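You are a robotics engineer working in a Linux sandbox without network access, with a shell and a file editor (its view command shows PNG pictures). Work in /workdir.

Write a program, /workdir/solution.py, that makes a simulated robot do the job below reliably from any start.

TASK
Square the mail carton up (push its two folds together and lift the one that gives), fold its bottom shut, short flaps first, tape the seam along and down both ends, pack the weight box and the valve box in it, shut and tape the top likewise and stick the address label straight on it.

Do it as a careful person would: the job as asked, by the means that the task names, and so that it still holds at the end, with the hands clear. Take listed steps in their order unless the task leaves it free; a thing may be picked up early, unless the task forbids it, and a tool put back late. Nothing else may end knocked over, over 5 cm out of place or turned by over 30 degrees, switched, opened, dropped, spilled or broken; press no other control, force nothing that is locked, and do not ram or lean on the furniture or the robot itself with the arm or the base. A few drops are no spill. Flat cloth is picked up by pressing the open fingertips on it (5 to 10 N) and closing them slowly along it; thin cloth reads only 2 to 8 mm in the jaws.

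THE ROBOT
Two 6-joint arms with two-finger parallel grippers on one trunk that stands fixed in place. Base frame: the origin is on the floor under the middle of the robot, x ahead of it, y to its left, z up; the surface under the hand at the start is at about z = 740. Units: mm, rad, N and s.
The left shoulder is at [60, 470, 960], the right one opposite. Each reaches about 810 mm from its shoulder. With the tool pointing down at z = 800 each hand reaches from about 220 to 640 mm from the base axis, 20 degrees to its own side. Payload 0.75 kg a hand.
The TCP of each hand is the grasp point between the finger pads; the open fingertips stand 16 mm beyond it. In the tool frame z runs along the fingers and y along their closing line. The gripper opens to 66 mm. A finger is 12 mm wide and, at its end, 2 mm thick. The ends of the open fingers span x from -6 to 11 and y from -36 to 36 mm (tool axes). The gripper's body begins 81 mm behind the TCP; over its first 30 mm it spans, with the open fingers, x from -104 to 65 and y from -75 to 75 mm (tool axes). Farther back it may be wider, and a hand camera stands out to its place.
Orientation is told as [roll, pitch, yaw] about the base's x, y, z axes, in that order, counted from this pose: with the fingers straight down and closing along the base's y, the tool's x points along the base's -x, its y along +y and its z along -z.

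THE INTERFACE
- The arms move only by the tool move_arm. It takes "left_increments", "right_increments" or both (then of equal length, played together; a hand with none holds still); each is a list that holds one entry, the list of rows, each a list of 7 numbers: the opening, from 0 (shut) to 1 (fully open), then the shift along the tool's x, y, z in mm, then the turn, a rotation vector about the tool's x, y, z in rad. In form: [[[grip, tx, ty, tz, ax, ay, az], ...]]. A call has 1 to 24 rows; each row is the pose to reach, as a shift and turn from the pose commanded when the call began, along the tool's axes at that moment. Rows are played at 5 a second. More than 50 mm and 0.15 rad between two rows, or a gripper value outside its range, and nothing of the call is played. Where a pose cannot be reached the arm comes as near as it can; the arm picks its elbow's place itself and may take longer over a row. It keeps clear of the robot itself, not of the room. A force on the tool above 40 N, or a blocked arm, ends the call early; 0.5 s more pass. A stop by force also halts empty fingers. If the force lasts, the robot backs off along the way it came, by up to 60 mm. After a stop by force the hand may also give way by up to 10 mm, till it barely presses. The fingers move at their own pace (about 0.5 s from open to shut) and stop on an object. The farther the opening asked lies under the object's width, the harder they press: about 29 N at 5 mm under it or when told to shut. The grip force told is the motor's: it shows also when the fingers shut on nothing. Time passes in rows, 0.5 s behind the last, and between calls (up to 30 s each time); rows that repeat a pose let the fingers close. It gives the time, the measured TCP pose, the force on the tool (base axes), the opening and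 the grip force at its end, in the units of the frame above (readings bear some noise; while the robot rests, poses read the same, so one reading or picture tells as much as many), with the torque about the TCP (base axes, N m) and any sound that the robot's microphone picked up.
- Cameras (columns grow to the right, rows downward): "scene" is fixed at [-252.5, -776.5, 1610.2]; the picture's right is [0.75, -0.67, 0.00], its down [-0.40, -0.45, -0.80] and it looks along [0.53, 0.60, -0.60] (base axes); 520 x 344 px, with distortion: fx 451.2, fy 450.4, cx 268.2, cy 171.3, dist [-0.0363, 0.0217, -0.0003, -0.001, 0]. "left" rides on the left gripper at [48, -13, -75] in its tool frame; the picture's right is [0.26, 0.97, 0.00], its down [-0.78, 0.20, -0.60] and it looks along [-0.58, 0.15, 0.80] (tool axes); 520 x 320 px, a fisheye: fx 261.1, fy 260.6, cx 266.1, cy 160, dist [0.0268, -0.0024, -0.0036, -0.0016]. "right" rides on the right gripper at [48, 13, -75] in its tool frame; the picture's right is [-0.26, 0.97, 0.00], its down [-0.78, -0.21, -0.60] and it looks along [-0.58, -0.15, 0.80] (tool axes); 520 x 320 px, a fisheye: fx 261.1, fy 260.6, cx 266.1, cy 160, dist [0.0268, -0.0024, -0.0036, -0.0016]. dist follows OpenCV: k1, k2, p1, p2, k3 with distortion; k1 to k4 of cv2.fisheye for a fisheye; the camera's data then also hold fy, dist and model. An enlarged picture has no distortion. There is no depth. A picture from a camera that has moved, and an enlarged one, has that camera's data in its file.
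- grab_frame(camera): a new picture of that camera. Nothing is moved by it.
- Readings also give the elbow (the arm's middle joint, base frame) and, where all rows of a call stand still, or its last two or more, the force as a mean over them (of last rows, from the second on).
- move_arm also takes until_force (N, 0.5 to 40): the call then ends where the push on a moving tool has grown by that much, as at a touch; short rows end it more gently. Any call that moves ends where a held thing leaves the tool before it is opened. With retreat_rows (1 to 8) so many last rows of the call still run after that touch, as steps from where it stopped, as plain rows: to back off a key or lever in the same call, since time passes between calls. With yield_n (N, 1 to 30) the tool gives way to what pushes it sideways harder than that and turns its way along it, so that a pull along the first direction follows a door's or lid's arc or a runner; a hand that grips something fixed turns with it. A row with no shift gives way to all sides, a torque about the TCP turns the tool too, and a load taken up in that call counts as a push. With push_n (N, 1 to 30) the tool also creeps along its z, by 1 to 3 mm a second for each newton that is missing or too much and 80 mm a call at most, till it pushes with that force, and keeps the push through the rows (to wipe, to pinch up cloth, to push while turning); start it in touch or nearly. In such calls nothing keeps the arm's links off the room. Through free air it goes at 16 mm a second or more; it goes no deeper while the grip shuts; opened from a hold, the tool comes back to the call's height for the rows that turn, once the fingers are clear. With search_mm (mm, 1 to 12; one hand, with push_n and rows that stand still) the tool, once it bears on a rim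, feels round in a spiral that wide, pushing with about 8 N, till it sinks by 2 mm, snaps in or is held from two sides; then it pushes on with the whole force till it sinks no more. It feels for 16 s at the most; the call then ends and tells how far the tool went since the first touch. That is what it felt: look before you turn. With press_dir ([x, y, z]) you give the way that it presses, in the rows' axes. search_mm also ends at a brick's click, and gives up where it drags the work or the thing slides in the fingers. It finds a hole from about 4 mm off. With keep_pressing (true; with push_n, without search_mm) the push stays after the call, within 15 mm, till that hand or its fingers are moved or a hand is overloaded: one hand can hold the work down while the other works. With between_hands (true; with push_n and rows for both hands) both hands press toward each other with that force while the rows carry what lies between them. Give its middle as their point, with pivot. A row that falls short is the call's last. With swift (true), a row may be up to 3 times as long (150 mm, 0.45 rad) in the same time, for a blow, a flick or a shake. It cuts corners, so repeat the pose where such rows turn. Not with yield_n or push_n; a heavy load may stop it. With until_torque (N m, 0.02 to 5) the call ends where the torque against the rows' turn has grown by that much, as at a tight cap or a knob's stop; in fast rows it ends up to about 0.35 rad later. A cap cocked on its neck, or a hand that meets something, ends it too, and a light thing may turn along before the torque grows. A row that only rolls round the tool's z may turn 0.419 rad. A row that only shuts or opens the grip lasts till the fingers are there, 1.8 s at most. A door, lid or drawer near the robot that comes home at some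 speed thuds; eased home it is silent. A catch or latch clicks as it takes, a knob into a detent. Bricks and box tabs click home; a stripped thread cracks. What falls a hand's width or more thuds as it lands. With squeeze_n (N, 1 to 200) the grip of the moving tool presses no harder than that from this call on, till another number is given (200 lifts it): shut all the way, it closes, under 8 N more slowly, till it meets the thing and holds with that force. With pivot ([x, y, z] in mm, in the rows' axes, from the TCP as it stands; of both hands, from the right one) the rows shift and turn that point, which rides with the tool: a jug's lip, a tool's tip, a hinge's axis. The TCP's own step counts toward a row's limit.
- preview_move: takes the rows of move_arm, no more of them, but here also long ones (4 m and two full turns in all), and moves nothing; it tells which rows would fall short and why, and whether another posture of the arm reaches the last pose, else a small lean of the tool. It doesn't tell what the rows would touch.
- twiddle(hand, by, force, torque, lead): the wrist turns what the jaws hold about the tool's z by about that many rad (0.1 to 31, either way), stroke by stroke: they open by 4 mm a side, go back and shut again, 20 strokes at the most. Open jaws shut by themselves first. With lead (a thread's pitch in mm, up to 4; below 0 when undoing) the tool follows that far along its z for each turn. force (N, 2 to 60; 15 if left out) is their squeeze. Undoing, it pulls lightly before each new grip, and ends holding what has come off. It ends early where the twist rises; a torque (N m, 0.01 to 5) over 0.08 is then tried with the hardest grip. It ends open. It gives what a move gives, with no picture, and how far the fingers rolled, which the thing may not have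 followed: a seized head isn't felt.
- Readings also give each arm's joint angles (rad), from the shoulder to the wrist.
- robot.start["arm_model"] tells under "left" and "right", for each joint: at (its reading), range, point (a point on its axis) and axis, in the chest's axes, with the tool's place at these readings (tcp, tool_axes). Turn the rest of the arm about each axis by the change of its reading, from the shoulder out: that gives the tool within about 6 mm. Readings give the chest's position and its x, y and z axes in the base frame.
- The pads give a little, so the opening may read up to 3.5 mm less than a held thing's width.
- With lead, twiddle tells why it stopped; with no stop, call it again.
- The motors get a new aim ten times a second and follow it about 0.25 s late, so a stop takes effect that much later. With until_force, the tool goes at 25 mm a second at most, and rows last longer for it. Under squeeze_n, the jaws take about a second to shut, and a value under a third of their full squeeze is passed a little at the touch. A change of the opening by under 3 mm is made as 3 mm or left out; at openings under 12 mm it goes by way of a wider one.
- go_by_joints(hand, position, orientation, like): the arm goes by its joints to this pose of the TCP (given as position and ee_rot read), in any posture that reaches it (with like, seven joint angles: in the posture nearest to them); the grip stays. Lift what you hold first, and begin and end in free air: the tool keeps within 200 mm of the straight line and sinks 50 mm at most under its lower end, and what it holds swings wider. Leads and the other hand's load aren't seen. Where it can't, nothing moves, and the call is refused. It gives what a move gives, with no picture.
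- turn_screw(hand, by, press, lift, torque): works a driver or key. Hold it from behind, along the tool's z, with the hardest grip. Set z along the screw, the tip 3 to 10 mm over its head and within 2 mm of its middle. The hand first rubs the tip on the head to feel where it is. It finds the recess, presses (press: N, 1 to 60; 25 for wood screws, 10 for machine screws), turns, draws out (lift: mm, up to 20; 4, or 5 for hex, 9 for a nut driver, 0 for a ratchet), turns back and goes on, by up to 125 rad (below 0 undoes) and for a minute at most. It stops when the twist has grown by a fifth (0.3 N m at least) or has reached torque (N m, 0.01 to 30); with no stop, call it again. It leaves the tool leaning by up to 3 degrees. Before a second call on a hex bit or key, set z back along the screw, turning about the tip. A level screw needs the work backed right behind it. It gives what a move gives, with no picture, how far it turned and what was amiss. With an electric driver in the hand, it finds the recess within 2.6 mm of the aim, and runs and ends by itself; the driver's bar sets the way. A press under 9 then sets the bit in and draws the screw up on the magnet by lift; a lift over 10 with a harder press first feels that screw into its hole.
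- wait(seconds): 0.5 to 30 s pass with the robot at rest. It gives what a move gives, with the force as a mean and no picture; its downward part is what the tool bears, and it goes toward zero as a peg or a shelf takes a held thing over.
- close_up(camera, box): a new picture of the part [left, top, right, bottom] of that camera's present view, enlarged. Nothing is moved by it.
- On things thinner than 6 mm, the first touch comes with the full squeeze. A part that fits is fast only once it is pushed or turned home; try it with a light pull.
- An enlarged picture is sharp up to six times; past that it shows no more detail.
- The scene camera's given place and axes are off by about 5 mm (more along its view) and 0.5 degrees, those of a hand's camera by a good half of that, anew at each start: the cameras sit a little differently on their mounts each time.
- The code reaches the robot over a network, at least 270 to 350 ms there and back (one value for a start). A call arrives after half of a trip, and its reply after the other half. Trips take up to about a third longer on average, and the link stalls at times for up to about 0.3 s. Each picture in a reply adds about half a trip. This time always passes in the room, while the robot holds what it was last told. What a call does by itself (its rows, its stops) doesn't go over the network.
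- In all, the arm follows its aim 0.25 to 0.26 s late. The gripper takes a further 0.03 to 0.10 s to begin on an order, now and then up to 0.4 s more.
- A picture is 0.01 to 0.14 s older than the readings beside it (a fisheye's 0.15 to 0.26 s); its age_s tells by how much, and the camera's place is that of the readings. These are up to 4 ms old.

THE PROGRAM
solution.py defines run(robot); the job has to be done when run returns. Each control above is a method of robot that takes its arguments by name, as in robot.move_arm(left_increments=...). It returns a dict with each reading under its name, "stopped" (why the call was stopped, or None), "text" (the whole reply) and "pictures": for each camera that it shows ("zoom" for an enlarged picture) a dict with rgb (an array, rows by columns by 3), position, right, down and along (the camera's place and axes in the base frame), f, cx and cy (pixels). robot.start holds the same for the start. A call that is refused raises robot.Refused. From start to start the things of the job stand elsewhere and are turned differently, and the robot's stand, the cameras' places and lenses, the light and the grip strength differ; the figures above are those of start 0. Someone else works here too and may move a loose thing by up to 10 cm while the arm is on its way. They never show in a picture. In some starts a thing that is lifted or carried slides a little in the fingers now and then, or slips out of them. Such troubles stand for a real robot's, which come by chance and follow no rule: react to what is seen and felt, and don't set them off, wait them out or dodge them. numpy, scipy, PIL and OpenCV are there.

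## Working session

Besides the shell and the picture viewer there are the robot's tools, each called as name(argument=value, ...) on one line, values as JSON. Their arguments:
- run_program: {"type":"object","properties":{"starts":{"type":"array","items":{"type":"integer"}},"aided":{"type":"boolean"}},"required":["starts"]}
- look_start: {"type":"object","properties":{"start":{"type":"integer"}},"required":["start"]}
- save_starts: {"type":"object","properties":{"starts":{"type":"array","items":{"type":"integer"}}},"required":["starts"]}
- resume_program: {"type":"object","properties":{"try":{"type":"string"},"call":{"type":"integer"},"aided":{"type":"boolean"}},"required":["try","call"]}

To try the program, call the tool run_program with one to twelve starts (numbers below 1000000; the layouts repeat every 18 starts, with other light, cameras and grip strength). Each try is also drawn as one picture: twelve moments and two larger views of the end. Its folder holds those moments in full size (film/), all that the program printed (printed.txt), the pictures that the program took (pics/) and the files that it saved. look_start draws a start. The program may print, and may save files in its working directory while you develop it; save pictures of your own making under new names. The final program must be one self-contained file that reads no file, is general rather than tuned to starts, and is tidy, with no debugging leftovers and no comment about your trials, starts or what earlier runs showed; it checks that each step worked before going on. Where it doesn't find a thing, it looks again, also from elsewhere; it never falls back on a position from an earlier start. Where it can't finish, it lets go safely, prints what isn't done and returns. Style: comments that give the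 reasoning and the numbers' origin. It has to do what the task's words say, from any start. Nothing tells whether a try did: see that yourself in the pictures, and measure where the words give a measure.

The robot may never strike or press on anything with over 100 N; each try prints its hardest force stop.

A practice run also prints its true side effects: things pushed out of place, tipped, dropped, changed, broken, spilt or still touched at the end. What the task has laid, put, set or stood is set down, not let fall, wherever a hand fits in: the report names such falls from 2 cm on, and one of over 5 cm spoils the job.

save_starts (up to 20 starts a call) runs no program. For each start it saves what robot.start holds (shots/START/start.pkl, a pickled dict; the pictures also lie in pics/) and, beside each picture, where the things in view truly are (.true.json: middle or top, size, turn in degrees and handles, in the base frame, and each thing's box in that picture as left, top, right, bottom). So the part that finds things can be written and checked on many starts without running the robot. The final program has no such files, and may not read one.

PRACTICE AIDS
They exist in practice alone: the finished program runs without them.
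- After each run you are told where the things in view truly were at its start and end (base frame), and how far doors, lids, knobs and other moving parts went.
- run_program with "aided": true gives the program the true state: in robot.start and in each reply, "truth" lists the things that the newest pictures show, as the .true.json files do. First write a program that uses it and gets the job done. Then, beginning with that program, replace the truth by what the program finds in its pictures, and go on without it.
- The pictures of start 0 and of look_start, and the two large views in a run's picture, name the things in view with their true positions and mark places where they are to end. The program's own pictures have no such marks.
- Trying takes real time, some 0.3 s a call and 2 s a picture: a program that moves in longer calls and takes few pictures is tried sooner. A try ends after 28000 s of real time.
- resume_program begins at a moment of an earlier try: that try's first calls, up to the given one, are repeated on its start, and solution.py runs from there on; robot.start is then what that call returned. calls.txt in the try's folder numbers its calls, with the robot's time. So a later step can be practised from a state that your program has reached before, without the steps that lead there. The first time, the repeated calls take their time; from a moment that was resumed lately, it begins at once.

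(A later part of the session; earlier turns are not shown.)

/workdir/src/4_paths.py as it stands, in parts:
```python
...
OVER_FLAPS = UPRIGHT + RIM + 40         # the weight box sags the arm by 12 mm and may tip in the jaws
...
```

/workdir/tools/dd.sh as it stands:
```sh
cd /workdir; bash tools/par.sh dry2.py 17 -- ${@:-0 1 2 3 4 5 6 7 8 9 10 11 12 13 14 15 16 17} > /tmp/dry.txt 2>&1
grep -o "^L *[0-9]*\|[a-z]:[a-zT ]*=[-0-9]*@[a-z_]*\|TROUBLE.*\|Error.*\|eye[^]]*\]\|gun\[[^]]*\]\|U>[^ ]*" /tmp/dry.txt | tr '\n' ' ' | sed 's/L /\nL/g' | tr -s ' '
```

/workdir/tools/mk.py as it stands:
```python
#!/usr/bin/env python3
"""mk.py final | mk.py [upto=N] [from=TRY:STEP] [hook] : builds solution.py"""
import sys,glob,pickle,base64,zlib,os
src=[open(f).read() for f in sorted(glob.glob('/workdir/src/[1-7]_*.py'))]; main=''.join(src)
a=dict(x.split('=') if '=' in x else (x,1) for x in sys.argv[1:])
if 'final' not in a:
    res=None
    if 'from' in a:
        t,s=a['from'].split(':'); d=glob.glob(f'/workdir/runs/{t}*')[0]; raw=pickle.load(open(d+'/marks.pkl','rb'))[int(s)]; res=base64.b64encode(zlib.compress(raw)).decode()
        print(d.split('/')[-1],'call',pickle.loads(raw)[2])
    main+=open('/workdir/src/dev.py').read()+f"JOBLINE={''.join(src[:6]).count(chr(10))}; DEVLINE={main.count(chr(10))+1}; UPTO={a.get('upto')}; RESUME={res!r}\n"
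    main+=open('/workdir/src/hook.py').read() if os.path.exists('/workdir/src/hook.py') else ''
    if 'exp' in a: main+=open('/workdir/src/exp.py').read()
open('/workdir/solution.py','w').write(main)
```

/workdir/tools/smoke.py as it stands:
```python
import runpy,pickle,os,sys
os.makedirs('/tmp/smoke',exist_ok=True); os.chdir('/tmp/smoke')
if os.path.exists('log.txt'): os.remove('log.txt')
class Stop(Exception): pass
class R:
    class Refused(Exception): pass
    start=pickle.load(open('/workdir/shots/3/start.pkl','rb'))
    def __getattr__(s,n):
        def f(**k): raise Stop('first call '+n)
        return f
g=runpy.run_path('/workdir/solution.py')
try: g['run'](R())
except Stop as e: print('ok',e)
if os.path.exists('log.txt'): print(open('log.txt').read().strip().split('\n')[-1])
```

```bash
cd /workdir
python3 tools/mk.py && python3 tools/smoke.py | tail -3; bash tools/dd.sh | sed 's/eye[^]]*\] //g' | cut -c1-220; grep -c . /tmp/dry.txt; cat src/hook.py | head -50
```

```text
Trouble: first call move_arm.
Trouble: first call move_arm.
===== END

L0 gun[-100 -40] gun[-20 -60] U>420,-193,28 gun[0 0] 
L1 gun[0 0] r:slack=4@tape U>420,-193,28 gun[0 0] r:slack=5@tape 
L2 r:slack=5@close_in gun[0 0] U>410,-193,28 gun[0 0] 
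L3 r:slack=4@close_in gun[0 0] r:slack=6@tape U>420,-193,28 gun[0 0] r:slack=6@tape 
L4 gun[-20 -19] gun[ 0 -79] U>400,-200,25 gun[0 0] 
L5 gun[ 0 -20] r:slack=4@tape U>400,-207,25 gun[0 0] 
L6 gun[0 0] U>420,-193,28 gun[0 0] 
L7 r:slack=2@handle gun[ 0 -20] r:slack=4@tape U>420,-193,28 gun[0 0] 
L8 gun[0 0] r:slack=5@tape U>420,-193,28 gun[0 0] 
L9 l:slack=4@close_in l:plat=-2@lay_out gun[0 0] U>380,-214,22 gun[0 0] 
L10 gun[0 0] U>410,-193,28 gun[0 0] 
L11 gun[0 0] U>420,-193,28 gun[0 0] 
L12 gun[-20 -40] r:slack=5@tape U>420,-186,28 gun[0 0] r:slack=5@tape 
L13 l:label=4@take_box l:plat=-4@take_box gun[20 -80] gun[ 20 -100] r:slack=6@tape U>400,-207,25 gun[ 20 -160] gun[20 -60] U>370,-179,16 gun[ 20 -180] gun[0 0] 
L14 gun[60 -40] gun[-60 -159] r:slack=5@tape U>410,-200,28 gun[0 20] 
L15 gun[ 0 -139] gun[ 0 -79] U>400,-207,25 gun[ 0 -20] 
L16 gun[20 -20] r:slack=5@tape U>420,-193,28 gun[40 20] gun[0 0] 
L17 gun[-20 -40] U>420,-193,28 gun[0 0] 
18

def tdiff(spy,job,name,x):
    t=spy.new.get({'carton':'mail carton','label':'address label','tape gun':'red tape gun'}.get(name,name))
    if not t: return 'unseen'
    if name=='carton' and job.height:
        k=kpose(spy.new)
        if not k: return 'nok'
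        y=k[1][:,1]; return 'err %s'%np.r_[x[:2]-k[0][:2],D(shortest(x[2]-np.arctan2(-y[0],y[1])))]
    return 'err %s'%np.r_[x[:2]-t['centre'][:2],D(shortest(x[2]-np.radians(t['yaw']+90*(name in('carton','label')))))]
def HOOK(job,spy):
    global find,fit
    find0,fit0=find,fit; last=[None]
    def find(*a): last[0]=find0(*a); return last[0]
    def fit(*a,**k): last[0]=fit0(*a,**k); return last[0]
    def wrap(n,after):
        f=getattr(job,n)
        def g(*a,**k):
            r=None
            try: r=f(*a,**k); return r
            finally:
                spy.flush()
                try: after(r,*a,**k)
                except Exception as e: log('HOOKERR',n,repr(e))
        setattr(job,n,g)
    def looked(r,name,*h,**k):
        f=last[0]
        if f: log(' '.join(f"@ look {name} {np.r_[f.x[:2],D(f.x[2:])].round().astype(int)} {tdiff(spy,job,name,f.x)} n{f.points} w{f.wrong:.2f} s{max(f.sigma[:2]):.1f} | {spy.ct() if name=='carton' else ''}".split()).replace('[ ','['))
    wrap('locate',looked)
    def held(r):
        t=spy.new.get('red tape gun'); a=job.right; f=last[0]
        o='' if not t else 'true c %s h %s'%(a.R.T@(t['centre']-a.p),a.R.T@(t['handles'][0]-a.p))
        og,ax=gun_in_hand(f.x); log('@ held',np.r_[D(f.x[0]),f.x[1:]],'n',f.points,'w%.2f'%f.wrong,'sig',np.r_[D(f.sigma[0]),f.sigma[1:]],'est c',og,'h',og+ax@vec(-88,-17.6,0),o)
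    wrap('gun_held',held)
    wrap('calibrate',lambda r,v:log('@ cal',*[tdiff(spy,job,n,x) for n,x in job.x.items()]))
    wrap('carry',lambda r,name,plan,goal,room:log('@ carry',name,plan.keywords,room))
    wrap('lies_inside',lambda r,n:log('@ inside',n,r))
    wrap('tape_lies',lambda r:log('@ tape lies',r))
    def inhand(r):
        f=last[0]; log('@ label held',r if r is None else np.r_[D(r[0]),r[1:]],'skew',D(job.skew))
    wrap('label_in_hand',inhand)
    wrap('check_label',lambda r:log('@ label',np.r_[last[0].x[:2],D(last[0].x[2])],'n',last[0].points,'true',spy.truth['address label']['centre'],spy.truth['address label']['yaw'],'carton',spy.truth['mail carton']['yaw']))
    rec=job.recover
    def recover(keep):
        spy.flush(); e=sys.exc_info(); log('@ TROUBLE',e[1],[f'{f.name}:{f.lineno-JOBLINE}' for f in traceback.extract_tb(e[2]) if f.lineno<DEVLINE][1:],'' if isinstance(e[1],Trouble) else 'Error '+repr(e[1])); rec(keep)
    job.recover=recover
    tape=job.tape
    def taped():
        spy.extra=roller
        try: tape()
        finally: spy.flush(); spy.extra=None
```

run_program(starts=[74,75,76,77,78,79,80,81,82,85,88,103], aided=true)

```text
start 74: the program ran to its end; ended at 1729 s after 725 calls; force stops 0; side effects: none; picture: runs/089_start74/film.png
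truly, at the start (base frame, mm): mail carton middle [390.0, -115.0, 742.0], turned -90.0 degrees; weight box middle [400.0, 64.0, 758.0], turned 26.0 degrees; mail carton inside top [345.0, -115.0, 828.0], turned -90.0 degrees; valve box middle [287.0, 93.0, 760.0], turned -92.0 degrees; address label middle [515.0, 130.0, 815.0], turned -90.0 degrees; mail carton left bottom flap middle [300.0, -80.0, 749.0], turned to 0.0 degrees (shut 90.0, open 0.0); mail carton front bottom flap middle [296.0, -115.0, 742.0], turned to 0.0 degrees (shut 90.0, open 0.0); mail carton left wall middle [390.0, -80.0, 749.0], turned to 2.0 degrees (shut 90.0, open 0.0); mail carton back bottom flap middle [296.0, -285.0, 752.0], turned to 0.0 degrees (shut 90.0, open 0.0); mail carton back wall middle [390.0, -285.0, 752.0], turned to 178.0 degrees (shut 90.0, open 0.0); mail carton left top flap middle [480.0, -80.0, 749.0], turned to 0.0 degrees (shut 90.0, open 0.0); mail carton front top flap middle [484.0, -115.0, 742.0], turned to 0.0 degrees (shut 90.0, open 0.0); label feeder middle [541.0, 130.0, 777.0], turned -90.0 degrees; mail carton back top flap middle [484.0, -285.0, 752.0], turned to 0.0 degrees (shut 90.0, open 0.0)
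truly, at the end (base frame, mm): mail carton middle [488.0, -153.0, 792.0], turned -61.0 degrees; address label middle [452.0, -174.0, 845.0], turned -153.0 degrees; red tape gun middle [375.0, -557.0, 769.0], turned 8.0 degrees; mail carton right top flap middle [450.0, -266.0, 837.0], turned to 92.8 degrees (shut 90.0, open 0.0); mail carton right wall middle [472.0, -304.0, 792.0], turned to 88.7 degrees (shut 90.0, open 0.0); mail carton back top flap middle [376.0, -220.0, 843.0], turned to 90.3 degrees (shut 90.0, open 0.0); mail carton back wall middle [338.0, -240.0, 792.0], turned to 91.3 degrees (shut 90.0, open 0.0)
truly, parts that move: mail carton left bottom flap turns from 90 (shut) to 0 (open) degrees: 0 at the start, 0 to 147.2 on the way, 89.7 at the end; mail carton front bottom flap turns from 90 (shut) to 0 (open) degrees: 0 at the start, 0 to 90.4 on the way, 90 at the end; mail carton left wall turns from 90 (shut) to 0 (open) degrees: 2 at the start, 2 to 133.4 on the way, 88.7 at the end; mail carton back bottom flap turns from 90 (shut) to 0 (open) degrees: 0 at the start, 0 to 90.4 on the way, 90 at the end; mail carton back wall turns from 90 (shut) to 0 (open) degrees: 178 at the start, 46.6 to 178 on the way, 91.3 at the end; mail carton left top flap turns from 90 (shut) to 0 (open) degrees: 0 at the start, 0 to 146.6 on the way, 90.4 at the end; mail carton front top flap turns from 90 (shut) to 0 (open) degrees: 0 at the start, -40.1 to 90.3 on the way, 90.3 at the end; mail carton back top flap turns from 90 (shut) to 0 (open) degrees: 0 at the start, -42.8 to 90.4 on the way, 90.3 at the end
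Trouble: the tape did not take all along.

start 75: the program ran to its end; ended at 1389 s after 579 calls; force stops 0; side effects: none; picture: runs/089_start75/film.png
truly, at the start (base frame, mm): mail carton middle [390.0, -115.0, 742.0], turned -90.0 degrees; weight box middle [420.0, 183.0, 758.0], turned -107.0 degrees; mail carton inside top [345.0, -115.0, 828.0], turned -90.0 degrees; valve box middle [277.0, 147.0, 760.0], turned 64.0 degrees; address label middle [515.0, 130.0, 815.0], turned -90.0 degrees; label feeder middle [541.0, 130.0, 777.0], turned -90.0 degrees; mail carton front bottom flap middle [296.0, -115.0, 742.0], turned to 0.0 degrees (shut 90.0, open 0.0); mail carton left bottom flap middle [300.0, -80.0, 749.0], turned to 0.0 degrees (shut 90.0, open 0.0); mail carton back bottom flap middle [296.0, -285.0, 752.0], turned to 0.0 degrees (shut 90.0, open 0.0); mail carton left wall middle [390.0, -80.0, 749.0], turned to 2.0 degrees (shut 90.0, open 0.0); mail carton back wall middle [390.0, -285.0, 752.0], turned to 178.0 degrees (shut 90.0, open 0.0); mail carton right bottom flap middle [300.0, -320.0, 745.0], turned to -0.0 degrees (shut 90.0, open 0.0); mail carton right wall middle [390.0, -320.0, 745.0], turned to 2.0 degrees (shut 90.0, open 0.0); mail carton left top flap middle [480.0, -80.0, 749.0], turned to 0.0 degrees (shut 90.0, open 0.0); mail carton front top flap middle [484.0, -115.0, 742.0], turned to 0.0 degrees (shut 90.0, open 0.0); mail carton back top flap middle [484.0, -285.0, 752.0], turned to 0.0 degrees (shut 90.0, open 0.0)
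truly, at the end (base frame, mm): mail carton middle [481.0, -169.0, 792.0], turned -66.0 degrees; address label middle [440.0, -185.0, 845.0], turned -155.0 degrees; red tape gun middle [371.0, -556.0, 769.0], turned 9.0 degrees; mail carton right top flap middle [433.0, -277.0, 836.0], turned to 93.7 degrees (shut 90.0, open 0.0); mail carton right wall middle [451.0, -316.0, 792.0], turned to 89.5 degrees (shut 90.0, open 0.0); mail carton back top flap middle [362.0, -223.0, 843.0], turned to 90.5 degrees (shut 90.0, open 0.0); mail carton back wall middle [322.0, -241.0, 792.0], turned to 90.5 degrees (shut 90.0, open 0.0); mail carton front top flap middle [441.0, -186.0, 843.0], turned to 90.4 degrees (shut 90.0, open 0.0)
truly, parts that move: mail carton front bottom flap turns from 90 (shut) to 0 (open) degrees: 0 at the start, 0 to 90.5 on the way, 90 at the end; mail carton left bottom flap turns from 90 (shut) to 0 (open) degrees: 0 at the start, 0 to 147.3 on the way, 89.7 at the end; mail carton back bottom flap turns from 90 (shut) to 0 (open) degrees: 0 at the start, 0 to 90.5 on the way, 90 at the end; mail carton left wall turns from 90 (shut) to 0 (open) degrees: 2 at the start, 2 to 132.9 on the way, 89.5 at the end; mail carton back wall turns from 90 (shut) to 0 (open) degrees: 178 at the start, 47.1 to 178 on the way, 90.5 at the end; mail carton right bottom flap turns from 90 (shut) to 0 (open) degrees: -0 at the start, -0 to 153.1 on the way, 89.7 at the end; mail carton right wall turns from 90 (shut) to 0 (open) degrees: 2 at the start, 2 to 132.9 on the way, 89.5 at the end; mail carton left top flap turns from 90 (shut) to 0 (open) degrees: 0 at the start, 0 to 147.4 on the way, 93.2 at the end

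start 76: the program ran to its end; ended at 2395 s after 970 calls; force stops 0; side effects: none; picture: runs/089_start76/film.png
truly, at the start (base frame, mm): mail carton middle [490.0, -65.0, 742.0], turned -90.0 degrees; weight box middle [406.0, 116.0, 758.0], turned 19.0 degrees; mail carton inside top [445.0, -65.0, 828.0], turned -90.0 degrees; valve box middle [373.0, 236.0, 760.0], turned -99.0 degrees; address label middle [615.0, 180.0, 815.0], turned -90.0 degrees; mail carton left bottom flap middle [400.0, -30.0, 749.0], turned to 0.0 degrees (shut 90.0, open 0.0); mail carton front bottom flap middle [396.0, -65.0, 742.0], turned to 0.0 degrees (shut 90.0, open 0.0); mail carton back bottom flap middle [396.0, -235.0, 752.0], turned to 0.0 degrees (shut 90.0, open 0.0); mail carton left wall middle [490.0, -30.0, 749.0], turned to 2.0 degrees (shut 90.0, open 0.0); mail carton back wall middle [490.0, -235.0, 752.0], turned to 178.0 degrees (shut 90.0, open 0.0); mail carton left top flap middle [580.0, -30.0, 749.0], turned to 0.0 degrees (shut 90.0, open 0.0); mail carton front top flap middle [584.0, -65.0, 742.0], turned to 0.0 degrees (shut 90.0, open 0.0); mail carton back top flap middle [584.0, -235.0, 752.0], turned to 0.0 degrees (shut 90.0, open 0.0); label feeder middle [641.0, 180.0, 777.0], turned -90.0 degrees
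truly, at the end (base frame, mm): mail carton middle [495.0, -152.0, 792.0], turned -62.0 degrees; address label middle [374.0, -210.0, 846.0], turned -152.0 degrees; red tape gun middle [474.0, -506.0, 769.0], turned 9.0 degrees; mail carton right top flap middle [455.0, -261.0, 837.0], turned to 93.3 degrees (shut 90.0, open 0.0); mail carton right wall middle [474.0, -299.0, 792.0], turned to 90.4 degrees (shut 90.0, open 0.0); mail carton back top flap middle [379.0, -211.0, 843.0], turned to 90.4 degrees (shut 90.0, open 0.0); mail carton back wall middle [341.0, -231.0, 792.0], turned to 89.6 degrees (shut 90.0, open 0.0)
truly, parts that move: mail carton left bottom flap turns from 90 (shut) to 0 (open) degrees: 0 at the start, 0 to 147.3 on the way, 89.7 at the end; mail carton front bottom flap turns from 90 (shut) to 0 (open) degrees: 0 at the start, 0 to 90.5 on the way, 90 at the end; mail carton back bottom flap turns from 90 (shut) to 0 (open) degrees: 0 at the start, 0 to 90.4 on the way, 90 at the end; mail carton left wall turns from 90 (shut) to 0 (open) degrees: 2 at the start, 2 to 132.6 on the way, 90.4 at the end; mail carton back wall turns from 90 (shut) to 0 (open) degrees: 178 at the start, 47.4 to 178 on the way, 89.6 at the end; mail carton left top flap turns from 90 (shut) to 0 (open) degrees: 0 at the start, 0 to 147.3 on the way, 91.7 at the end; mail carton front top flap turns from 90 (shut) to 0 (open) degrees: 0 at the start, -43.6 to 90.5 on the way, 90.4 at the end; mail carton back top flap turns from 90 (shut) to 0 (open) degrees: 0 at the start, -44.4 to 90.4 on the way, 90.4 at the end
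Trouble: the tape did not take all along.
Trouble: the tape did not take all along.
Trouble: the tape did not take all along.
Trouble: the tape did not take all along.

start 77: the program ran to its end; ended at 1386 s after 595 calls; force stops 0; side effects: none; picture: runs/089_start77/film.png
truly, at the start (base frame, mm): mail carton middle [380.0, -94.0, 742.0], turned -75.0 degrees; weight box middle [400.0, 222.0, 758.0], turned -134.0 degrees; mail carton inside top [337.0, -105.0, 828.0], turned -75.0 degrees; valve box middle [362.0, 101.0, 760.0], turned 174.0 degrees; address label middle [637.0, 123.0, 815.0], turned -117.0 degrees; mail carton left bottom flap middle [284.0, -83.0, 749.0], turned to 0.0 degrees (shut 90.0, open 0.0); mail carton front bottom flap middle [289.0, -118.0, 742.0], turned to 0.0 degrees (shut 90.0, open 0.0); mail carton left wall middle [371.0, -60.0, 749.0], turned to 2.0 degrees (shut 90.0, open 0.0); mail carton back bottom flap middle [333.0, -282.0, 752.0], turned to 0.0 degrees (shut 90.0, open 0.0); mail carton back wall middle [424.0, -258.0, 752.0], turned to 178.0 degrees (shut 90.0, open 0.0); mail carton left top flap middle [458.0, -37.0, 749.0], turned to 0.0 degrees (shut 90.0, open 0.0); mail carton front top flap middle [471.0, -69.0, 742.0], turned to 0.0 degrees (shut 90.0, open 0.0); mail carton right bottom flap middle [346.0, -315.0, 745.0], turned to -0.0 degrees (shut 90.0, open 0.0); mail carton back top flap middle [515.0, -234.0, 752.0], turned to 0.0 degrees (shut 90.0, open 0.0); leaflet middle [704.0, -237.0, 873.0], turned -89.0 degrees; label feeder middle [660.0, 111.0, 777.0], turned -117.0 degrees
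truly, at the end (base frame, mm): mail carton middle [496.0, -167.0, 792.0], turned -62.0 degrees; address label middle [380.0, -225.0, 845.0], turned -154.0 degrees; red tape gun middle [536.0, -581.0, 769.0], turned 10.0 degrees; mail carton right top flap middle [457.0, -277.0, 836.0], turned to 94.3 degrees (shut 90.0, open 0.0); mail carton right wall middle [477.0, -315.0, 792.0], turned to 89.8 degrees (shut 90.0, open 0.0); mail carton back top flap middle [381.0, -229.0, 843.0], turned to 90.5 degrees (shut 90.0, open 0.0); mail carton back wall middle [343.0, -249.0, 792.0], turned to 90.2 degrees (shut 90.0, open 0.0); mail carton front top flap middle [458.0, -187.0, 843.0], turned to 90.5 degrees (shut 90.0, open 0.0)
truly, parts that move: mail carton left bottom flap turns from 90 (shut) to 0 (open) degrees: 0 at the start, 0 to 147 on the way, 89.7 at the end; mail carton front bottom flap turns from 90 (shut) to 0 (open) degrees: 0 at the start, 0 to 90.5 on the way, 90 at the end; mail carton left wall turns from 90 (shut) to 0 (open) degrees: 2 at the start, 2 to 133.9 on the way, 89.8 at the end; mail carton back bottom flap turns from 90 (shut) to 0 (open) degrees: 0 at the start, 0 to 90.5 on the way, 90 at the end; mail carton back wall turns from 90 (shut) to 0 (open) degrees: 178 at the start, 46.1 to 178 on the way, 90.2 at the end; mail carton left top flap turns from 90 (shut) to 0 (open) degrees: 0 at the start, 0 to 147 on the way, 93.9 at the end; mail carton front top flap turns from 90 (shut) to 0 (open) degrees: 0 at the start, -42.5 to 90.6 on the way, 90.5 at the end; mail carton right bottom flap turns from 90 (shut) to 0 (open) degrees: -0 at the start, -0 to 153.2 on the way, 89.8 at the end

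start 78: the program ran to its end; ended at 1680 s after 713 calls; force stops 0; side effects: none; picture: runs/089_start78/film.png
truly, at the start (base frame, mm): mail carton middle [390.0, -215.0, 742.0], turned -90.0 degrees; weight box middle [355.0, 58.0, 758.0], turned 87.0 degrees; mail carton inside top [345.0, -215.0, 828.0], turned -90.0 degrees; valve box middle [280.0, 20.0, 760.0], turned -86.0 degrees; address label middle [515.0, 30.0, 815.0], turned -90.0 degrees; mail carton back wall middle [390.0, -385.0, 752.0], turned to 178.0 degrees (shut 90.0, open 0.0); mail carton back bottom flap middle [296.0, -385.0, 752.0], turned to 0.0 degrees (shut 90.0, open 0.0); mail carton back top flap middle [484.0, -385.0, 752.0], turned to 0.0 degrees (shut 90.0, open 0.0); mail carton left wall middle [390.0, -180.0, 749.0], turned to 2.0 degrees (shut 90.0, open 0.0); mail carton front bottom flap middle [296.0, -215.0, 742.0], turned to 0.0 degrees (shut 90.0, open 0.0); mail carton left bottom flap middle [300.0, -180.0, 749.0], turned to 0.0 degrees (shut 90.0, open 0.0); mail carton front top flap middle [484.0, -215.0, 742.0], turned to 0.0 degrees (shut 90.0, open 0.0); mail carton left top flap middle [480.0, -180.0, 749.0], turned to 0.0 degrees (shut 90.0, open 0.0); label feeder middle [541.0, 30.0, 777.0], turned -90.0 degrees; red tape gun middle [364.0, -656.0, 769.0], turned 10.0 degrees; leaflet middle [779.0, -300.0, 873.0], turned -90.0 degrees
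truly, at the end (base frame, mm): mail carton middle [491.0, -154.0, 792.0], turned -59.0 degrees; address label middle [452.0, -173.0, 845.0], turned -149.0 degrees; red tape gun middle [374.0, -656.0, 769.0], turned 9.0 degrees; mail carton right top flap middle [457.0, -265.0, 837.0], turned to 92.5 degrees (shut 90.0, open 0.0); mail carton right wall middle [478.0, -302.0, 792.0], turned to 90.6 degrees (shut 90.0, open 0.0); mail carton back top flap middle [378.0, -219.0, 843.0], turned to 90.3 degrees (shut 90.0, open 0.0); mail carton back wall middle [341.0, -241.0, 792.0], turned to 89.4 degrees (shut 90.0, open 0.0)
truly, parts that move: mail carton back wall turns from 90 (shut) to 0 (open) degrees: 178 at the start, 45.4 to 178 on the way, 89.4 at the end; mail carton back bottom flap turns from 90 (shut) to 0 (open) degrees: 0 at the start, 0 to 90.4 on the way, 90 at the end; mail carton back top flap turns from 90 (shut) to 0 (open) degrees: 0 at the start, -44.2 to 90.4 on the way, 90.3 at the end; mail carton left wall turns from 90 (shut) to 0 (open) degrees: 2 at the start, 2 to 134.6 on the way, 90.6 at the end; mail carton front bottom flap turns from 90 (shut) to 0 (open) degrees: 0 at the start, 0 to 90.4 on the way, 90 at the end; mail carton left bottom flap turns from 90 (shut) to 0 (open) degrees: 0 at the start, 0 to 147.2 on the way, 89.7 at the end; mail carton front top flap turns from 90 (shut) to 0 (open) degrees: 0 at the start, -41.4 to 90.4 on the way, 90.4 at the end; mail carton left top flap turns from 90 (shut) to 0 (open) degrees: 0 at the start, 0 to 147.3 on the way, 91.2 at the end
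Trouble: the valve box is not to be seen.
Trouble: the valve box has moved.
Trouble: the valve box has moved.
Trouble: the valve box has moved.
Trouble: the valve box has moved.
Trouble: an arm fell short.
Trouble: an arm fell short.

start 79: the program ran to its end; ended at 1431 s after 620 calls; force stops 0; side effects: none; picture: runs/089_start79/film.png
truly, at the start (base frame, mm): mail carton middle [413.0, -110.0, 742.0], turned -93.0 degrees; weight box middle [408.0, 106.0, 758.0], turned 16.0 degrees; mail carton inside top [369.0, -108.0, 828.0], turned -93.0 degrees; valve box middle [266.0, 86.0, 760.0], turned -86.0 degrees; address label middle [528.0, 152.0, 815.0], turned -94.0 degrees; mail carton front bottom flap middle [320.0, -105.0, 742.0], turned to 0.0 degrees (shut 90.0, open 0.0); mail carton left bottom flap middle [325.0, -70.0, 749.0], turned to 0.0 degrees (shut 90.0, open 0.0); mail carton back bottom flap middle [311.0, -275.0, 752.0], turned to 0.0 degrees (shut 90.0, open 0.0); mail carton left wall middle [415.0, -75.0, 749.0], turned to 2.0 degrees (shut 90.0, open 0.0); mail carton back wall middle [405.0, -280.0, 752.0], turned to 178.0 degrees (shut 90.0, open 0.0); mail carton left top flap middle [505.0, -79.0, 749.0], turned to 0.0 degrees (shut 90.0, open 0.0); mail carton front top flap middle [507.0, -115.0, 742.0], turned to 0.0 degrees (shut 90.0, open 0.0); mail carton back top flap middle [499.0, -284.0, 752.0], turned to 0.0 degrees (shut 90.0, open 0.0); label feeder middle [554.0, 150.0, 777.0], turned -94.0 degrees
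truly, at the end (base frame, mm): mail carton middle [496.0, -161.0, 792.0], turned -60.0 degrees; address label middle [379.0, -223.0, 845.0], turned -152.0 degrees; red tape gun middle [422.0, -542.0, 769.0], turned 22.0 degrees; mail carton right top flap middle [459.0, -270.0, 837.0], turned to 92.8 degrees (shut 90.0, open 0.0); mail carton right wall middle [479.0, -308.0, 792.0], turned to 91.9 degrees (shut 90.0, open 0.0); mail carton back top flap middle [380.0, -221.0, 843.0], turned to 90.2 degrees (shut 90.0, open 0.0); mail carton back wall middle [342.0, -242.0, 792.0], turned to 88.1 degrees (shut 90.0, open 0.0); mail carton front top flap middle [459.0, -183.0, 843.0], turned to 90.3 degrees (shut 90.0, open 0.0); label feeder middle [554.0, 150.0, 777.0], turned -94.0 degrees
truly, parts that move: mail carton front bottom flap turns from 90 (shut) to 0 (open) degrees: 0 at the start, 0 to 90.4 on the way, 90 at the end; mail carton left bottom flap turns from 90 (shut) to 0 (open) degrees: 0 at the start, 0 to 147.4 on the way, 89.7 at the end; mail carton back bottom flap turns from 90 (shut) to 0 (open) degrees: 0 at the start, 0 to 90.3 on the way, 90 at the end; mail carton left wall turns from 90 (shut) to 0 (open) degrees: 2 at the start, 2 to 135 on the way, 91.9 at the end; mail carton back wall turns from 90 (shut) to 0 (open) degrees: 178 at the start, 45 to 178 on the way, 88.1 at the end; mail carton left top flap turns from 90 (shut) to 0 (open) degrees: 0 at the start, 0 to 147.3 on the way, 90.2 at the end; mail carton front top flap turns from 90 (shut) to 0 (open) degrees: 0 at the start, -40.8 to 90.4 on the way, 90.3 at the end; mail carton back top flap turns from 90 (shut) to 0 (open) degrees: 0 at the start, -43.2 to 90.3 on the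 way, 90.2 at the end

start 80: the program ran to its end; ended at 1427 s after 586 calls; force stops 0; side effects: none; picture: runs/089_start80/film.png
truly, at the start (base frame, mm): mail carton middle [442.0, -198.0, 742.0], turned -65.0 degrees; weight box middle [445.0, 63.0, 758.0], turned -62.0 degrees; mail carton inside top [402.0, -217.0, 828.0], turned -65.0 degrees; valve box middle [324.0, 25.0, 760.0], turned -70.0 degrees; address label middle [585.0, 51.0, 815.0], turned -75.0 degrees; mail carton left bottom flap middle [346.0, -204.0, 749.0], turned to 0.0 degrees (shut 90.0, open 0.0); mail carton front bottom flap middle [357.0, -238.0, 742.0], turned to 0.0 degrees (shut 90.0, open 0.0); mail carton left wall middle [427.0, -166.0, 749.0], turned to 2.0 degrees (shut 90.0, open 0.0); mail carton back bottom flap middle [429.0, -392.0, 752.0], turned to 0.0 degrees (shut 90.0, open 0.0); mail carton left top flap middle [509.0, -128.0, 749.0], turned to 0.0 degrees (shut 90.0, open 0.0); mail carton front top flap middle [527.0, -159.0, 742.0], turned to 0.0 degrees (shut 90.0, open 0.0); label feeder middle [610.0, 58.0, 777.0], turned -75.0 degrees; mail carton back wall middle [514.0, -352.0, 752.0], turned to 178.0 degrees (shut 90.0, open 0.0); mail carton back top flap middle [599.0, -313.0, 752.0], turned to 0.0 degrees (shut 90.0, open 0.0)
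truly, at the end (base frame, mm): mail carton middle [491.0, -153.0, 792.0], turned -61.0 degrees; address label middle [378.0, -215.0, 845.0], turned -151.0 degrees; red tape gun middle [467.0, -612.0, 769.0], turned -9.0 degrees; mail carton right top flap middle [453.0, -265.0, 838.0], turned to 91.5 degrees (shut 90.0, open 0.0); mail carton right wall middle [474.0, -302.0, 792.0], turned to 89.5 degrees (shut 90.0, open 0.0); mail carton back top flap middle [378.0, -217.0, 843.0], turned to 90.3 degrees (shut 90.0, open 0.0); mail carton back wall middle [340.0, -238.0, 792.0], turned to 90.5 degrees (shut 90.0, open 0.0)
truly, parts that move: mail carton left bottom flap turns from 90 (shut) to 0 (open) degrees: 0 at the start, 0 to 147.7 on the way, 89.7 at the end; mail carton front bottom flap turns from 90 (shut) to 0 (open) degrees: 0 at the start, 0 to 90.5 on the way, 90 at the end; mail carton left wall turns from 90 (shut) to 0 (open) degrees: 2 at the start, 2 to 134.8 on the way, 89.5 at the end; mail carton back bottom flap turns from 90 (shut) to 0 (open) degrees: 0 at the start, 0 to 90.5 on the way, 90 at the end; mail carton left top flap turns from 90 (shut) to 0 (open) degrees: 0 at the start, 0 to 147.3 on the way, 90.5 at the end; mail carton front top flap turns from 90 (shut) to 0 (open) degrees: 0 at the start, -42.6 to 90.4 on the way, 90.3 at the end; mail carton back wall turns from 90 (shut) to 0 (open) degrees: 178 at the start, 45.2 to 178 on the way, 90.5 at the end; mail carton back top flap turns from 90 (shut) to 0 (open) degrees: 0 at the start, -43.6 to 90.4 on the way, 90.3 at the end

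start 81: the program ran to its end; ended at 1504 s after 624 calls; force stops 0; side effects: none; picture: runs/089_start81/film.png
truly, at the start (base frame, mm): mail carton middle [372.0, -240.0, 742.0], turned -91.0 degrees; weight box middle [264.0, 119.0, 758.0], turned -79.0 degrees; mail carton inside top [327.0, -240.0, 828.0], turned -91.0 degrees; valve box middle [293.0, -25.0, 760.0], turned 91.0 degrees; address label middle [487.0, 9.0, 815.0], turned -58.0 degrees; mail carton back top flap middle [464.0, -411.0, 752.0], turned to 0.0 degrees (shut 90.0, open 0.0); mail carton back wall middle [370.0, -410.0, 752.0], turned to 178.0 degrees (shut 90.0, open 0.0); label feeder middle [509.0, 23.0, 777.0], turned -58.0 degrees; mail carton back bottom flap middle [276.0, -409.0, 752.0], turned to 0.0 degrees (shut 90.0, open 0.0); mail carton front top flap middle [466.0, -241.0, 742.0], turned to 0.0 degrees (shut 90.0, open 0.0); mail carton left top flap middle [462.0, -206.0, 749.0], turned to 0.0 degrees (shut 90.0, open 0.0); mail carton left wall middle [372.0, -205.0, 749.0], turned to 2.0 degrees (shut 90.0, open 0.0); leaflet middle [726.0, -311.0, 873.0], turned -107.0 degrees; mail carton front bottom flap middle [278.0, -239.0, 742.0], turned to 0.0 degrees (shut 90.0, open 0.0); mail carton left bottom flap middle [282.0, -204.0, 749.0], turned to 0.0 degrees (shut 90.0, open 0.0); red tape gun middle [463.0, -683.0, 769.0], turned 19.0 degrees
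truly, at the end (base frame, mm): mail carton middle [453.0, -185.0, 792.0], turned -69.0 degrees; address label middle [328.0, -227.0, 845.0], turned -159.0 degrees; red tape gun middle [469.0, -686.0, 769.0], turned 17.0 degrees; mail carton right top flap middle [399.0, -288.0, 836.0], turned to 93.5 degrees (shut 90.0, open 0.0); mail carton right wall middle [414.0, -329.0, 792.0], turned to 90.3 degrees (shut 90.0, open 0.0); mail carton back top flap middle [331.0, -230.0, 843.0], turned to 90.4 degrees (shut 90.0, open 0.0); mail carton back wall middle [290.0, -245.0, 792.0], turned to 89.7 degrees (shut 90.0, open 0.0); mail carton front top flap middle [413.0, -200.0, 843.0], turned to 90.4 degrees (shut 90.0, open 0.0)
truly, parts that move: mail carton back top flap turns from 90 (shut) to 0 (open) degrees: 0 at the start, -43.3 to 90.5 on the way, 90.4 at the end; mail carton back wall turns from 90 (shut) to 0 (open) degrees: 178 at the start, 45 to 178 on the way, 89.7 at the end; mail carton back bottom flap turns from 90 (shut) to 0 (open) degrees: 0 at the start, 0 to 90.5 on the way, 90 at the end; mail carton front top flap turns from 90 (shut) to 0 (open) degrees: 0 at the start, -41 to 90.5 on the way, 90.4 at the end; mail carton left top flap turns from 90 (shut) to 0 (open) degrees: 0 at the start, 0 to 147.4 on the way, 92.4 at the end; mail carton left wall turns from 90 (shut) to 0 (open) degrees: 2 at the start, 2 to 135 on the way, 90.3 at the end; mail carton front bottom flap turns from 90 (shut) to 0 (open) degrees: 0 at the start, 0 to 90.5 on the way, 90 at the end; mail carton left bottom flap turns from 90 (shut) to 0 (open) degrees: 0 at the start, 0 to 147.4 on the way, 89.7 at the end
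Trouble: the carton did not slide along.

start 82: the program ran to its end; ended at 1446 s after 604 calls; force stops 0; side effects: none; picture: runs/089_start82/film.png
truly, at the start (base frame, mm): weight box middle [363.0, 66.0, 758.0], turned 84.0 degrees; mail carton inside top [392.0, -174.0, 828.0], turned -112.0 degrees; valve box middle [259.0, -11.0, 760.0], turned -98.0 degrees; address label middle [487.0, 86.0, 815.0], turned -77.0 degrees; mail carton back bottom flap middle [282.0, -312.0, 752.0], turned to 0.0 degrees (shut 90.0, open 0.0); label feeder middle [512.0, 92.0, 777.0], turned -77.0 degrees; mail carton back wall middle [369.0, -348.0, 752.0], turned to 178.0 degrees (shut 90.0, open 0.0); mail carton front bottom flap middle [347.0, -155.0, 742.0], turned to 0.0 degrees (shut 90.0, open 0.0); mail carton left bottom flap middle [364.0, -124.0, 749.0], turned to 0.0 degrees (shut 90.0, open 0.0); mail carton left wall middle [447.0, -158.0, 749.0], turned to 2.0 degrees (shut 90.0, open 0.0); mail carton back top flap middle [455.0, -384.0, 752.0], turned to 0.0 degrees (shut 90.0, open 0.0); mail carton front top flap middle [520.0, -226.0, 742.0], turned to 0.0 degrees (shut 90.0, open 0.0); mail carton left top flap middle [530.0, -193.0, 749.0], turned to 0.0 degrees (shut 90.0, open 0.0)
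truly, at the end (base frame, mm): mail carton middle [485.0, -156.0, 792.0], turned -64.0 degrees; address label middle [366.0, -211.0, 845.0], turned -155.0 degrees; red tape gun middle [420.0, -604.0, 769.0], turned 22.0 degrees; mail carton right top flap middle [442.0, -263.0, 837.0], turned to 93.2 degrees (shut 90.0, open 0.0); mail carton right wall middle [460.0, -302.0, 792.0], turned to 91.1 degrees (shut 90.0, open 0.0); mail carton back top flap middle [366.0, -211.0, 843.0], turned to 90.3 degrees (shut 90.0, open 0.0); mail carton back wall middle [327.0, -230.0, 792.0], turned to 88.9 degrees (shut 90.0, open 0.0); mail carton front top flap middle [446.0, -175.0, 843.0], turned to 90.4 degrees (shut 90.0, open 0.0)
truly, parts that move: mail carton back bottom flap turns from 90 (shut) to 0 (open) degrees: 0 at the start, -1.5 to 90.4 on the way, 90 at the end; mail carton back wall turns from 90 (shut) to 0 (open) degrees: 178 at the start, 45 to 178 on the way, 88.9 at the end; mail carton front bottom flap turns from 90 (shut) to 0 (open) degrees: 0 at the start, -1.5 to 90.4 on the way, 90 at the end; mail carton left bottom flap turns from 90 (shut) to 0 (open) degrees: 0 at the start, 0 to 147.4 on the way, 89.7 at the end; mail carton left wall turns from 90 (shut) to 0 (open) degrees: 2 at the start, 2 to 135 on the way, 91.1 at the end; mail carton back top flap turns from 90 (shut) to 0 (open) degrees: 0 at the start, -42.3 to 90.4 on the way, 90.3 at the end; mail carton front top flap turns from 90 (shut) to 0 (open) degrees: 0 at the start, -41.5 to 90.4 on the way, 90.4 at the end; mail carton left top flap turns from 90 (shut) to 0 (open) degrees: 0 at the start, 0 to 147.2 on the way, 91 at the end
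Trouble: an arm was stopped on its way.

start 85: the program ran to its end; ended at 2142 s after 874 calls; force stops 0; side effects: none; picture: runs/089_start85/film.png
truly, at the start (base frame, mm): mail carton middle [414.0, 18.0, 742.0], turned -109.0 degrees; weight box middle [336.0, 238.0, 758.0], turned -97.0 degrees; mail carton inside top [372.0, 32.0, 828.0], turned -109.0 degrees; valve box middle [222.0, 144.0, 760.0], turned -97.0 degrees; address label middle [439.0, 237.0, 815.0], turned -67.0 degrees; mail carton back wall middle [360.0, -143.0, 752.0], turned to 178.0 degrees (shut 90.0, open 0.0); mail carton back bottom flap middle [271.0, -113.0, 752.0], turned to 0.0 degrees (shut 90.0, open 0.0); mail carton front bottom flap middle [325.0, 48.0, 742.0], turned to 0.0 degrees (shut 90.0, open 0.0); mail carton left wall middle [425.0, 52.0, 749.0], turned to 2.0 degrees (shut 90.0, open 0.0); mail carton left bottom flap middle [340.0, 80.0, 749.0], turned to 0.0 degrees (shut 90.0, open 0.0); label feeder middle [463.0, 247.0, 777.0], turned -67.0 degrees; mail carton back top flap middle [449.0, -173.0, 752.0], turned to 0.0 degrees (shut 90.0, open 0.0); mail carton front top flap middle [503.0, -12.0, 742.0], turned to 0.0 degrees (shut 90.0, open 0.0); mail carton left top flap middle [510.0, 23.0, 749.0], turned to 0.0 degrees (shut 90.0, open 0.0); red tape gun middle [337.0, -403.0, 769.0], turned 17.0 degrees; leaflet middle [750.0, -130.0, 873.0], turned -91.0 degrees
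truly, at the end (base frame, mm): mail carton middle [471.0, -126.0, 792.0], turned -65.0 degrees; address label middle [424.0, -136.0, 845.0], turned -154.0 degrees; red tape gun middle [397.0, -388.0, 769.0], turned 16.0 degrees; label feeder middle [463.0, 247.0, 777.0], turned -68.0 degrees; mail carton right top flap middle [426.0, -234.0, 837.0], turned to 93.3 degrees (shut 90.0, open 0.0); mail carton right wall middle [444.0, -273.0, 792.0], turned to 90.0 degrees (shut 90.0, open 0.0); mail carton back top flap middle [353.0, -181.0, 843.0], turned to 90.4 degrees (shut 90.0, open 0.0); mail carton back wall middle [313.0, -199.0, 792.0], turned to 90.0 degrees (shut 90.0, open 0.0)
truly, parts that move: mail carton back wall turns from 90 (shut) to 0 (open) degrees: 178 at the start, 45.6 to 178 on the way, 90 at the end; mail carton back bottom flap turns from 90 (shut) to 0 (open) degrees: 0 at the start, 0 to 90.6 on the way, 90 at the end; mail carton front bottom flap turns from 90 (shut) to 0 (open) degrees: 0 at the start, 0 to 90.6 on the way, 90 at the end; mail carton left wall turns from 90 (shut) to 0 (open) degrees: 2 at the start, 2 to 134.4 on the way, 90 at the end; mail carton left bottom flap turns from 90 (shut) to 0 (open) degrees: 0 at the start, 0 to 147 on the way, 89.7 at the end; mail carton back top flap turns from 90 (shut) to 0 (open) degrees: 0 at the start, -42.4 to 90.5 on the way, 90.4 at the end; mail carton front top flap turns from 90 (shut) to 0 (open) degrees: 0 at the start, -40.2 to 90.5 on the way, 90.4 at the end; mail carton left top flap turns from 90 (shut) to 0 (open) degrees: 0 at the start, 0 to 147 on the way, 92.9 at the end
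Trouble: an arm was stopped on its way.
Trouble: the tape gun is not to be seen in the hand.
Trouble: an arm was stopped on its way.

start 88: the program ran to its end; ended at 1447 s after 638 calls; force stops 0; side effects: none; picture: runs/089_start88/film.png
truly, at the start (base frame, mm): mail carton middle [447.0, -146.0, 742.0], turned -59.0 degrees; weight box middle [490.0, 116.0, 758.0], turned 75.0 degrees; mail carton inside top [409.0, -169.0, 828.0], turned -59.0 degrees; valve box middle [373.0, 102.0, 760.0], turned -76.0 degrees; address label middle [654.0, 144.0, 815.0], turned -92.0 degrees; mail carton left bottom flap middle [352.0, -162.0, 749.0], turned to 0.0 degrees (shut 90.0, open 0.0); mail carton front bottom flap middle [367.0, -194.0, 742.0], turned to 0.0 degrees (shut 90.0, open 0.0); mail carton left wall middle [429.0, -116.0, 749.0], turned to 2.0 degrees (shut 90.0, open 0.0); mail carton left top flap middle [506.0, -70.0, 749.0], turned to 0.0 degrees (shut 90.0, open 0.0); mail carton front top flap middle [528.0, -98.0, 742.0], turned to 0.0 degrees (shut 90.0, open 0.0); label feeder middle [680.0, 143.0, 777.0], turned -92.0 degrees; mail carton back bottom flap middle [454.0, -340.0, 752.0], turned to 0.0 degrees (shut 90.0, open 0.0)
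truly, at the end (base frame, mm): mail carton middle [499.0, -159.0, 792.0], turned -62.0 degrees; address label middle [386.0, -219.0, 845.0], turned -153.0 degrees; mail carton right top flap middle [459.0, -270.0, 837.0], turned to 92.9 degrees (shut 90.0, open 0.0); red tape gun middle [567.0, -546.0, 769.0], turned -16.0 degrees; mail carton right wall middle [479.0, -308.0, 792.0], turned to 89.3 degrees (shut 90.0, open 0.0); mail carton back top flap middle [384.0, -221.0, 843.0], turned to 90.4 degrees (shut 90.0, open 0.0); mail carton back wall middle [346.0, -241.0, 792.0], turned to 90.7 degrees (shut 90.0, open 0.0); mail carton front top flap middle [461.0, -179.0, 843.0], turned to 90.4 degrees (shut 90.0, open 0.0)
truly, parts that move: mail carton left bottom flap turns from 90 (shut) to 0 (open) degrees: 0 at the start, 0 to 147.6 on the way, 89.7 at the end; mail carton front bottom flap turns from 90 (shut) to 0 (open) degrees: 0 at the start, 0 to 90.5 on the way, 90 at the end; mail carton left wall turns from 90 (shut) to 0 (open) degrees: 2 at the start, 2 to 133.5 on the way, 89.3 at the end; mail carton left top flap turns from 90 (shut) to 0 (open) degrees: 0 at the start, 0 to 146.7 on the way, 91.7 at the end; mail carton front top flap turns from 90 (shut) to 0 (open) degrees: 0 at the start, -43.4 to 90.4 on the way, 90.4 at the end; mail carton back bottom flap turns from 90 (shut) to 0 (open) degrees: 0 at the start, 0 to 90.5 on the way, 90 at the end; mail carton back wall turns from 90 (shut) to 0 (open) degrees: 178 at the start, 46.5 to 178 on the way, 90.7 at the end; mail carton back top flap turns from 90 (shut) to 0 (open) degrees: 0 at the start, -44.1 to 90.5 on the way, 90.4 at the end

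start 103: the program ran to its end; ended at 2482 s after 1047 calls; force stops 0; side effects: none; picture: runs/089_start103/film.png
truly, at the start (base frame, mm): mail carton middle [414.0, 18.0, 742.0], turned -109.0 degrees; weight box middle [336.0, 238.0, 758.0], turned -97.0 degrees; mail carton inside top [372.0, 32.0, 828.0], turned -109.0 degrees; valve box middle [222.0, 144.0, 760.0], turned -97.0 degrees; address label middle [439.0, 237.0, 815.0], turned -67.0 degrees; label feeder middle [463.0, 247.0, 777.0], turned -67.0 degrees; mail carton back bottom flap middle [271.0, -113.0, 752.0], turned to 0.0 degrees (shut 90.0, open 0.0); mail carton back wall middle [360.0, -143.0, 752.0], turned to 178.0 degrees (shut 90.0, open 0.0); mail carton front bottom flap middle [325.0, 48.0, 742.0], turned to 0.0 degrees (shut 90.0, open 0.0); mail carton left bottom flap middle [340.0, 80.0, 749.0], turned to 0.0 degrees (shut 90.0, open 0.0); mail carton left wall middle [425.0, 52.0, 749.0], turned to 2.0 degrees (shut 90.0, open 0.0); mail carton back top flap middle [449.0, -173.0, 752.0], turned to 0.0 degrees (shut 90.0, open 0.0); mail carton front top flap middle [503.0, -11.0, 742.0], turned to 0.0 degrees (shut 90.0, open 0.0); mail carton left top flap middle [510.0, 23.0, 749.0], turned to 0.0 degrees (shut 90.0, open 0.0)
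truly, at the end (base frame, mm): mail carton middle [459.0, -150.0, 792.0], turned -73.0 degrees; address label middle [412.0, -159.0, 846.0], turned -162.0 degrees; red tape gun middle [337.0, -402.0, 769.0], turned 16.0 degrees; label feeder middle [463.0, 248.0, 777.0], turned -68.0 degrees; mail carton right wall middle [411.0, -289.0, 792.0], turned to 91.5 degrees (shut 90.0, open 0.0); mail carton right top flap middle [400.0, -248.0, 837.0], turned to 93.1 degrees (shut 90.0, open 0.0); mail carton back top flap middle [333.0, -184.0, 843.0], turned to 90.2 degrees (shut 90.0, open 0.0); mail carton back wall middle [292.0, -196.0, 792.0], turned to 88.5 degrees (shut 90.0, open 0.0)
truly, parts that move: mail carton back bottom flap turns from 90 (shut) to 0 (open) degrees: 0 at the start, -1.5 to 90.3 on the way, 90 at the end; mail carton back wall turns from 90 (shut) to 0 (open) degrees: 178 at the start, 45.3 to 178 on the way, 88.5 at the end; mail carton front bottom flap turns from 90 (shut) to 0 (open) degrees: 0 at the start, -1.5 to 90.4 on the way, 90 at the end; mail carton left bottom flap turns from 90 (shut) to 0 (open) degrees: 0 at the start, 0 to 147.2 on the way, 89.7 at the end; mail carton left wall turns from 90 (shut) to 0 (open) degrees: 2 at the start, 2 to 134.7 on the way, 91.5 at the end; mail carton back top flap turns from 90 (shut) to 0 (open) degrees: 0 at the start, -42.8 to 90.3 on the way, 90.2 at the end; mail carton front top flap turns from 90 (shut) to 0 (open) degrees: 0 at the start, -42.3 to 90.4 on the way, 90.3 at the end; mail carton left top flap turns from 90 (shut) to 0 (open) degrees: 0 at the start, 0 to 147.1 on the way, 90.7 at the end
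Trouble: the tape did not take all along.
Trouble: the tape did not take all along.
Trouble: the tape did not take all along.
Trouble: the tape did not take all along.
```

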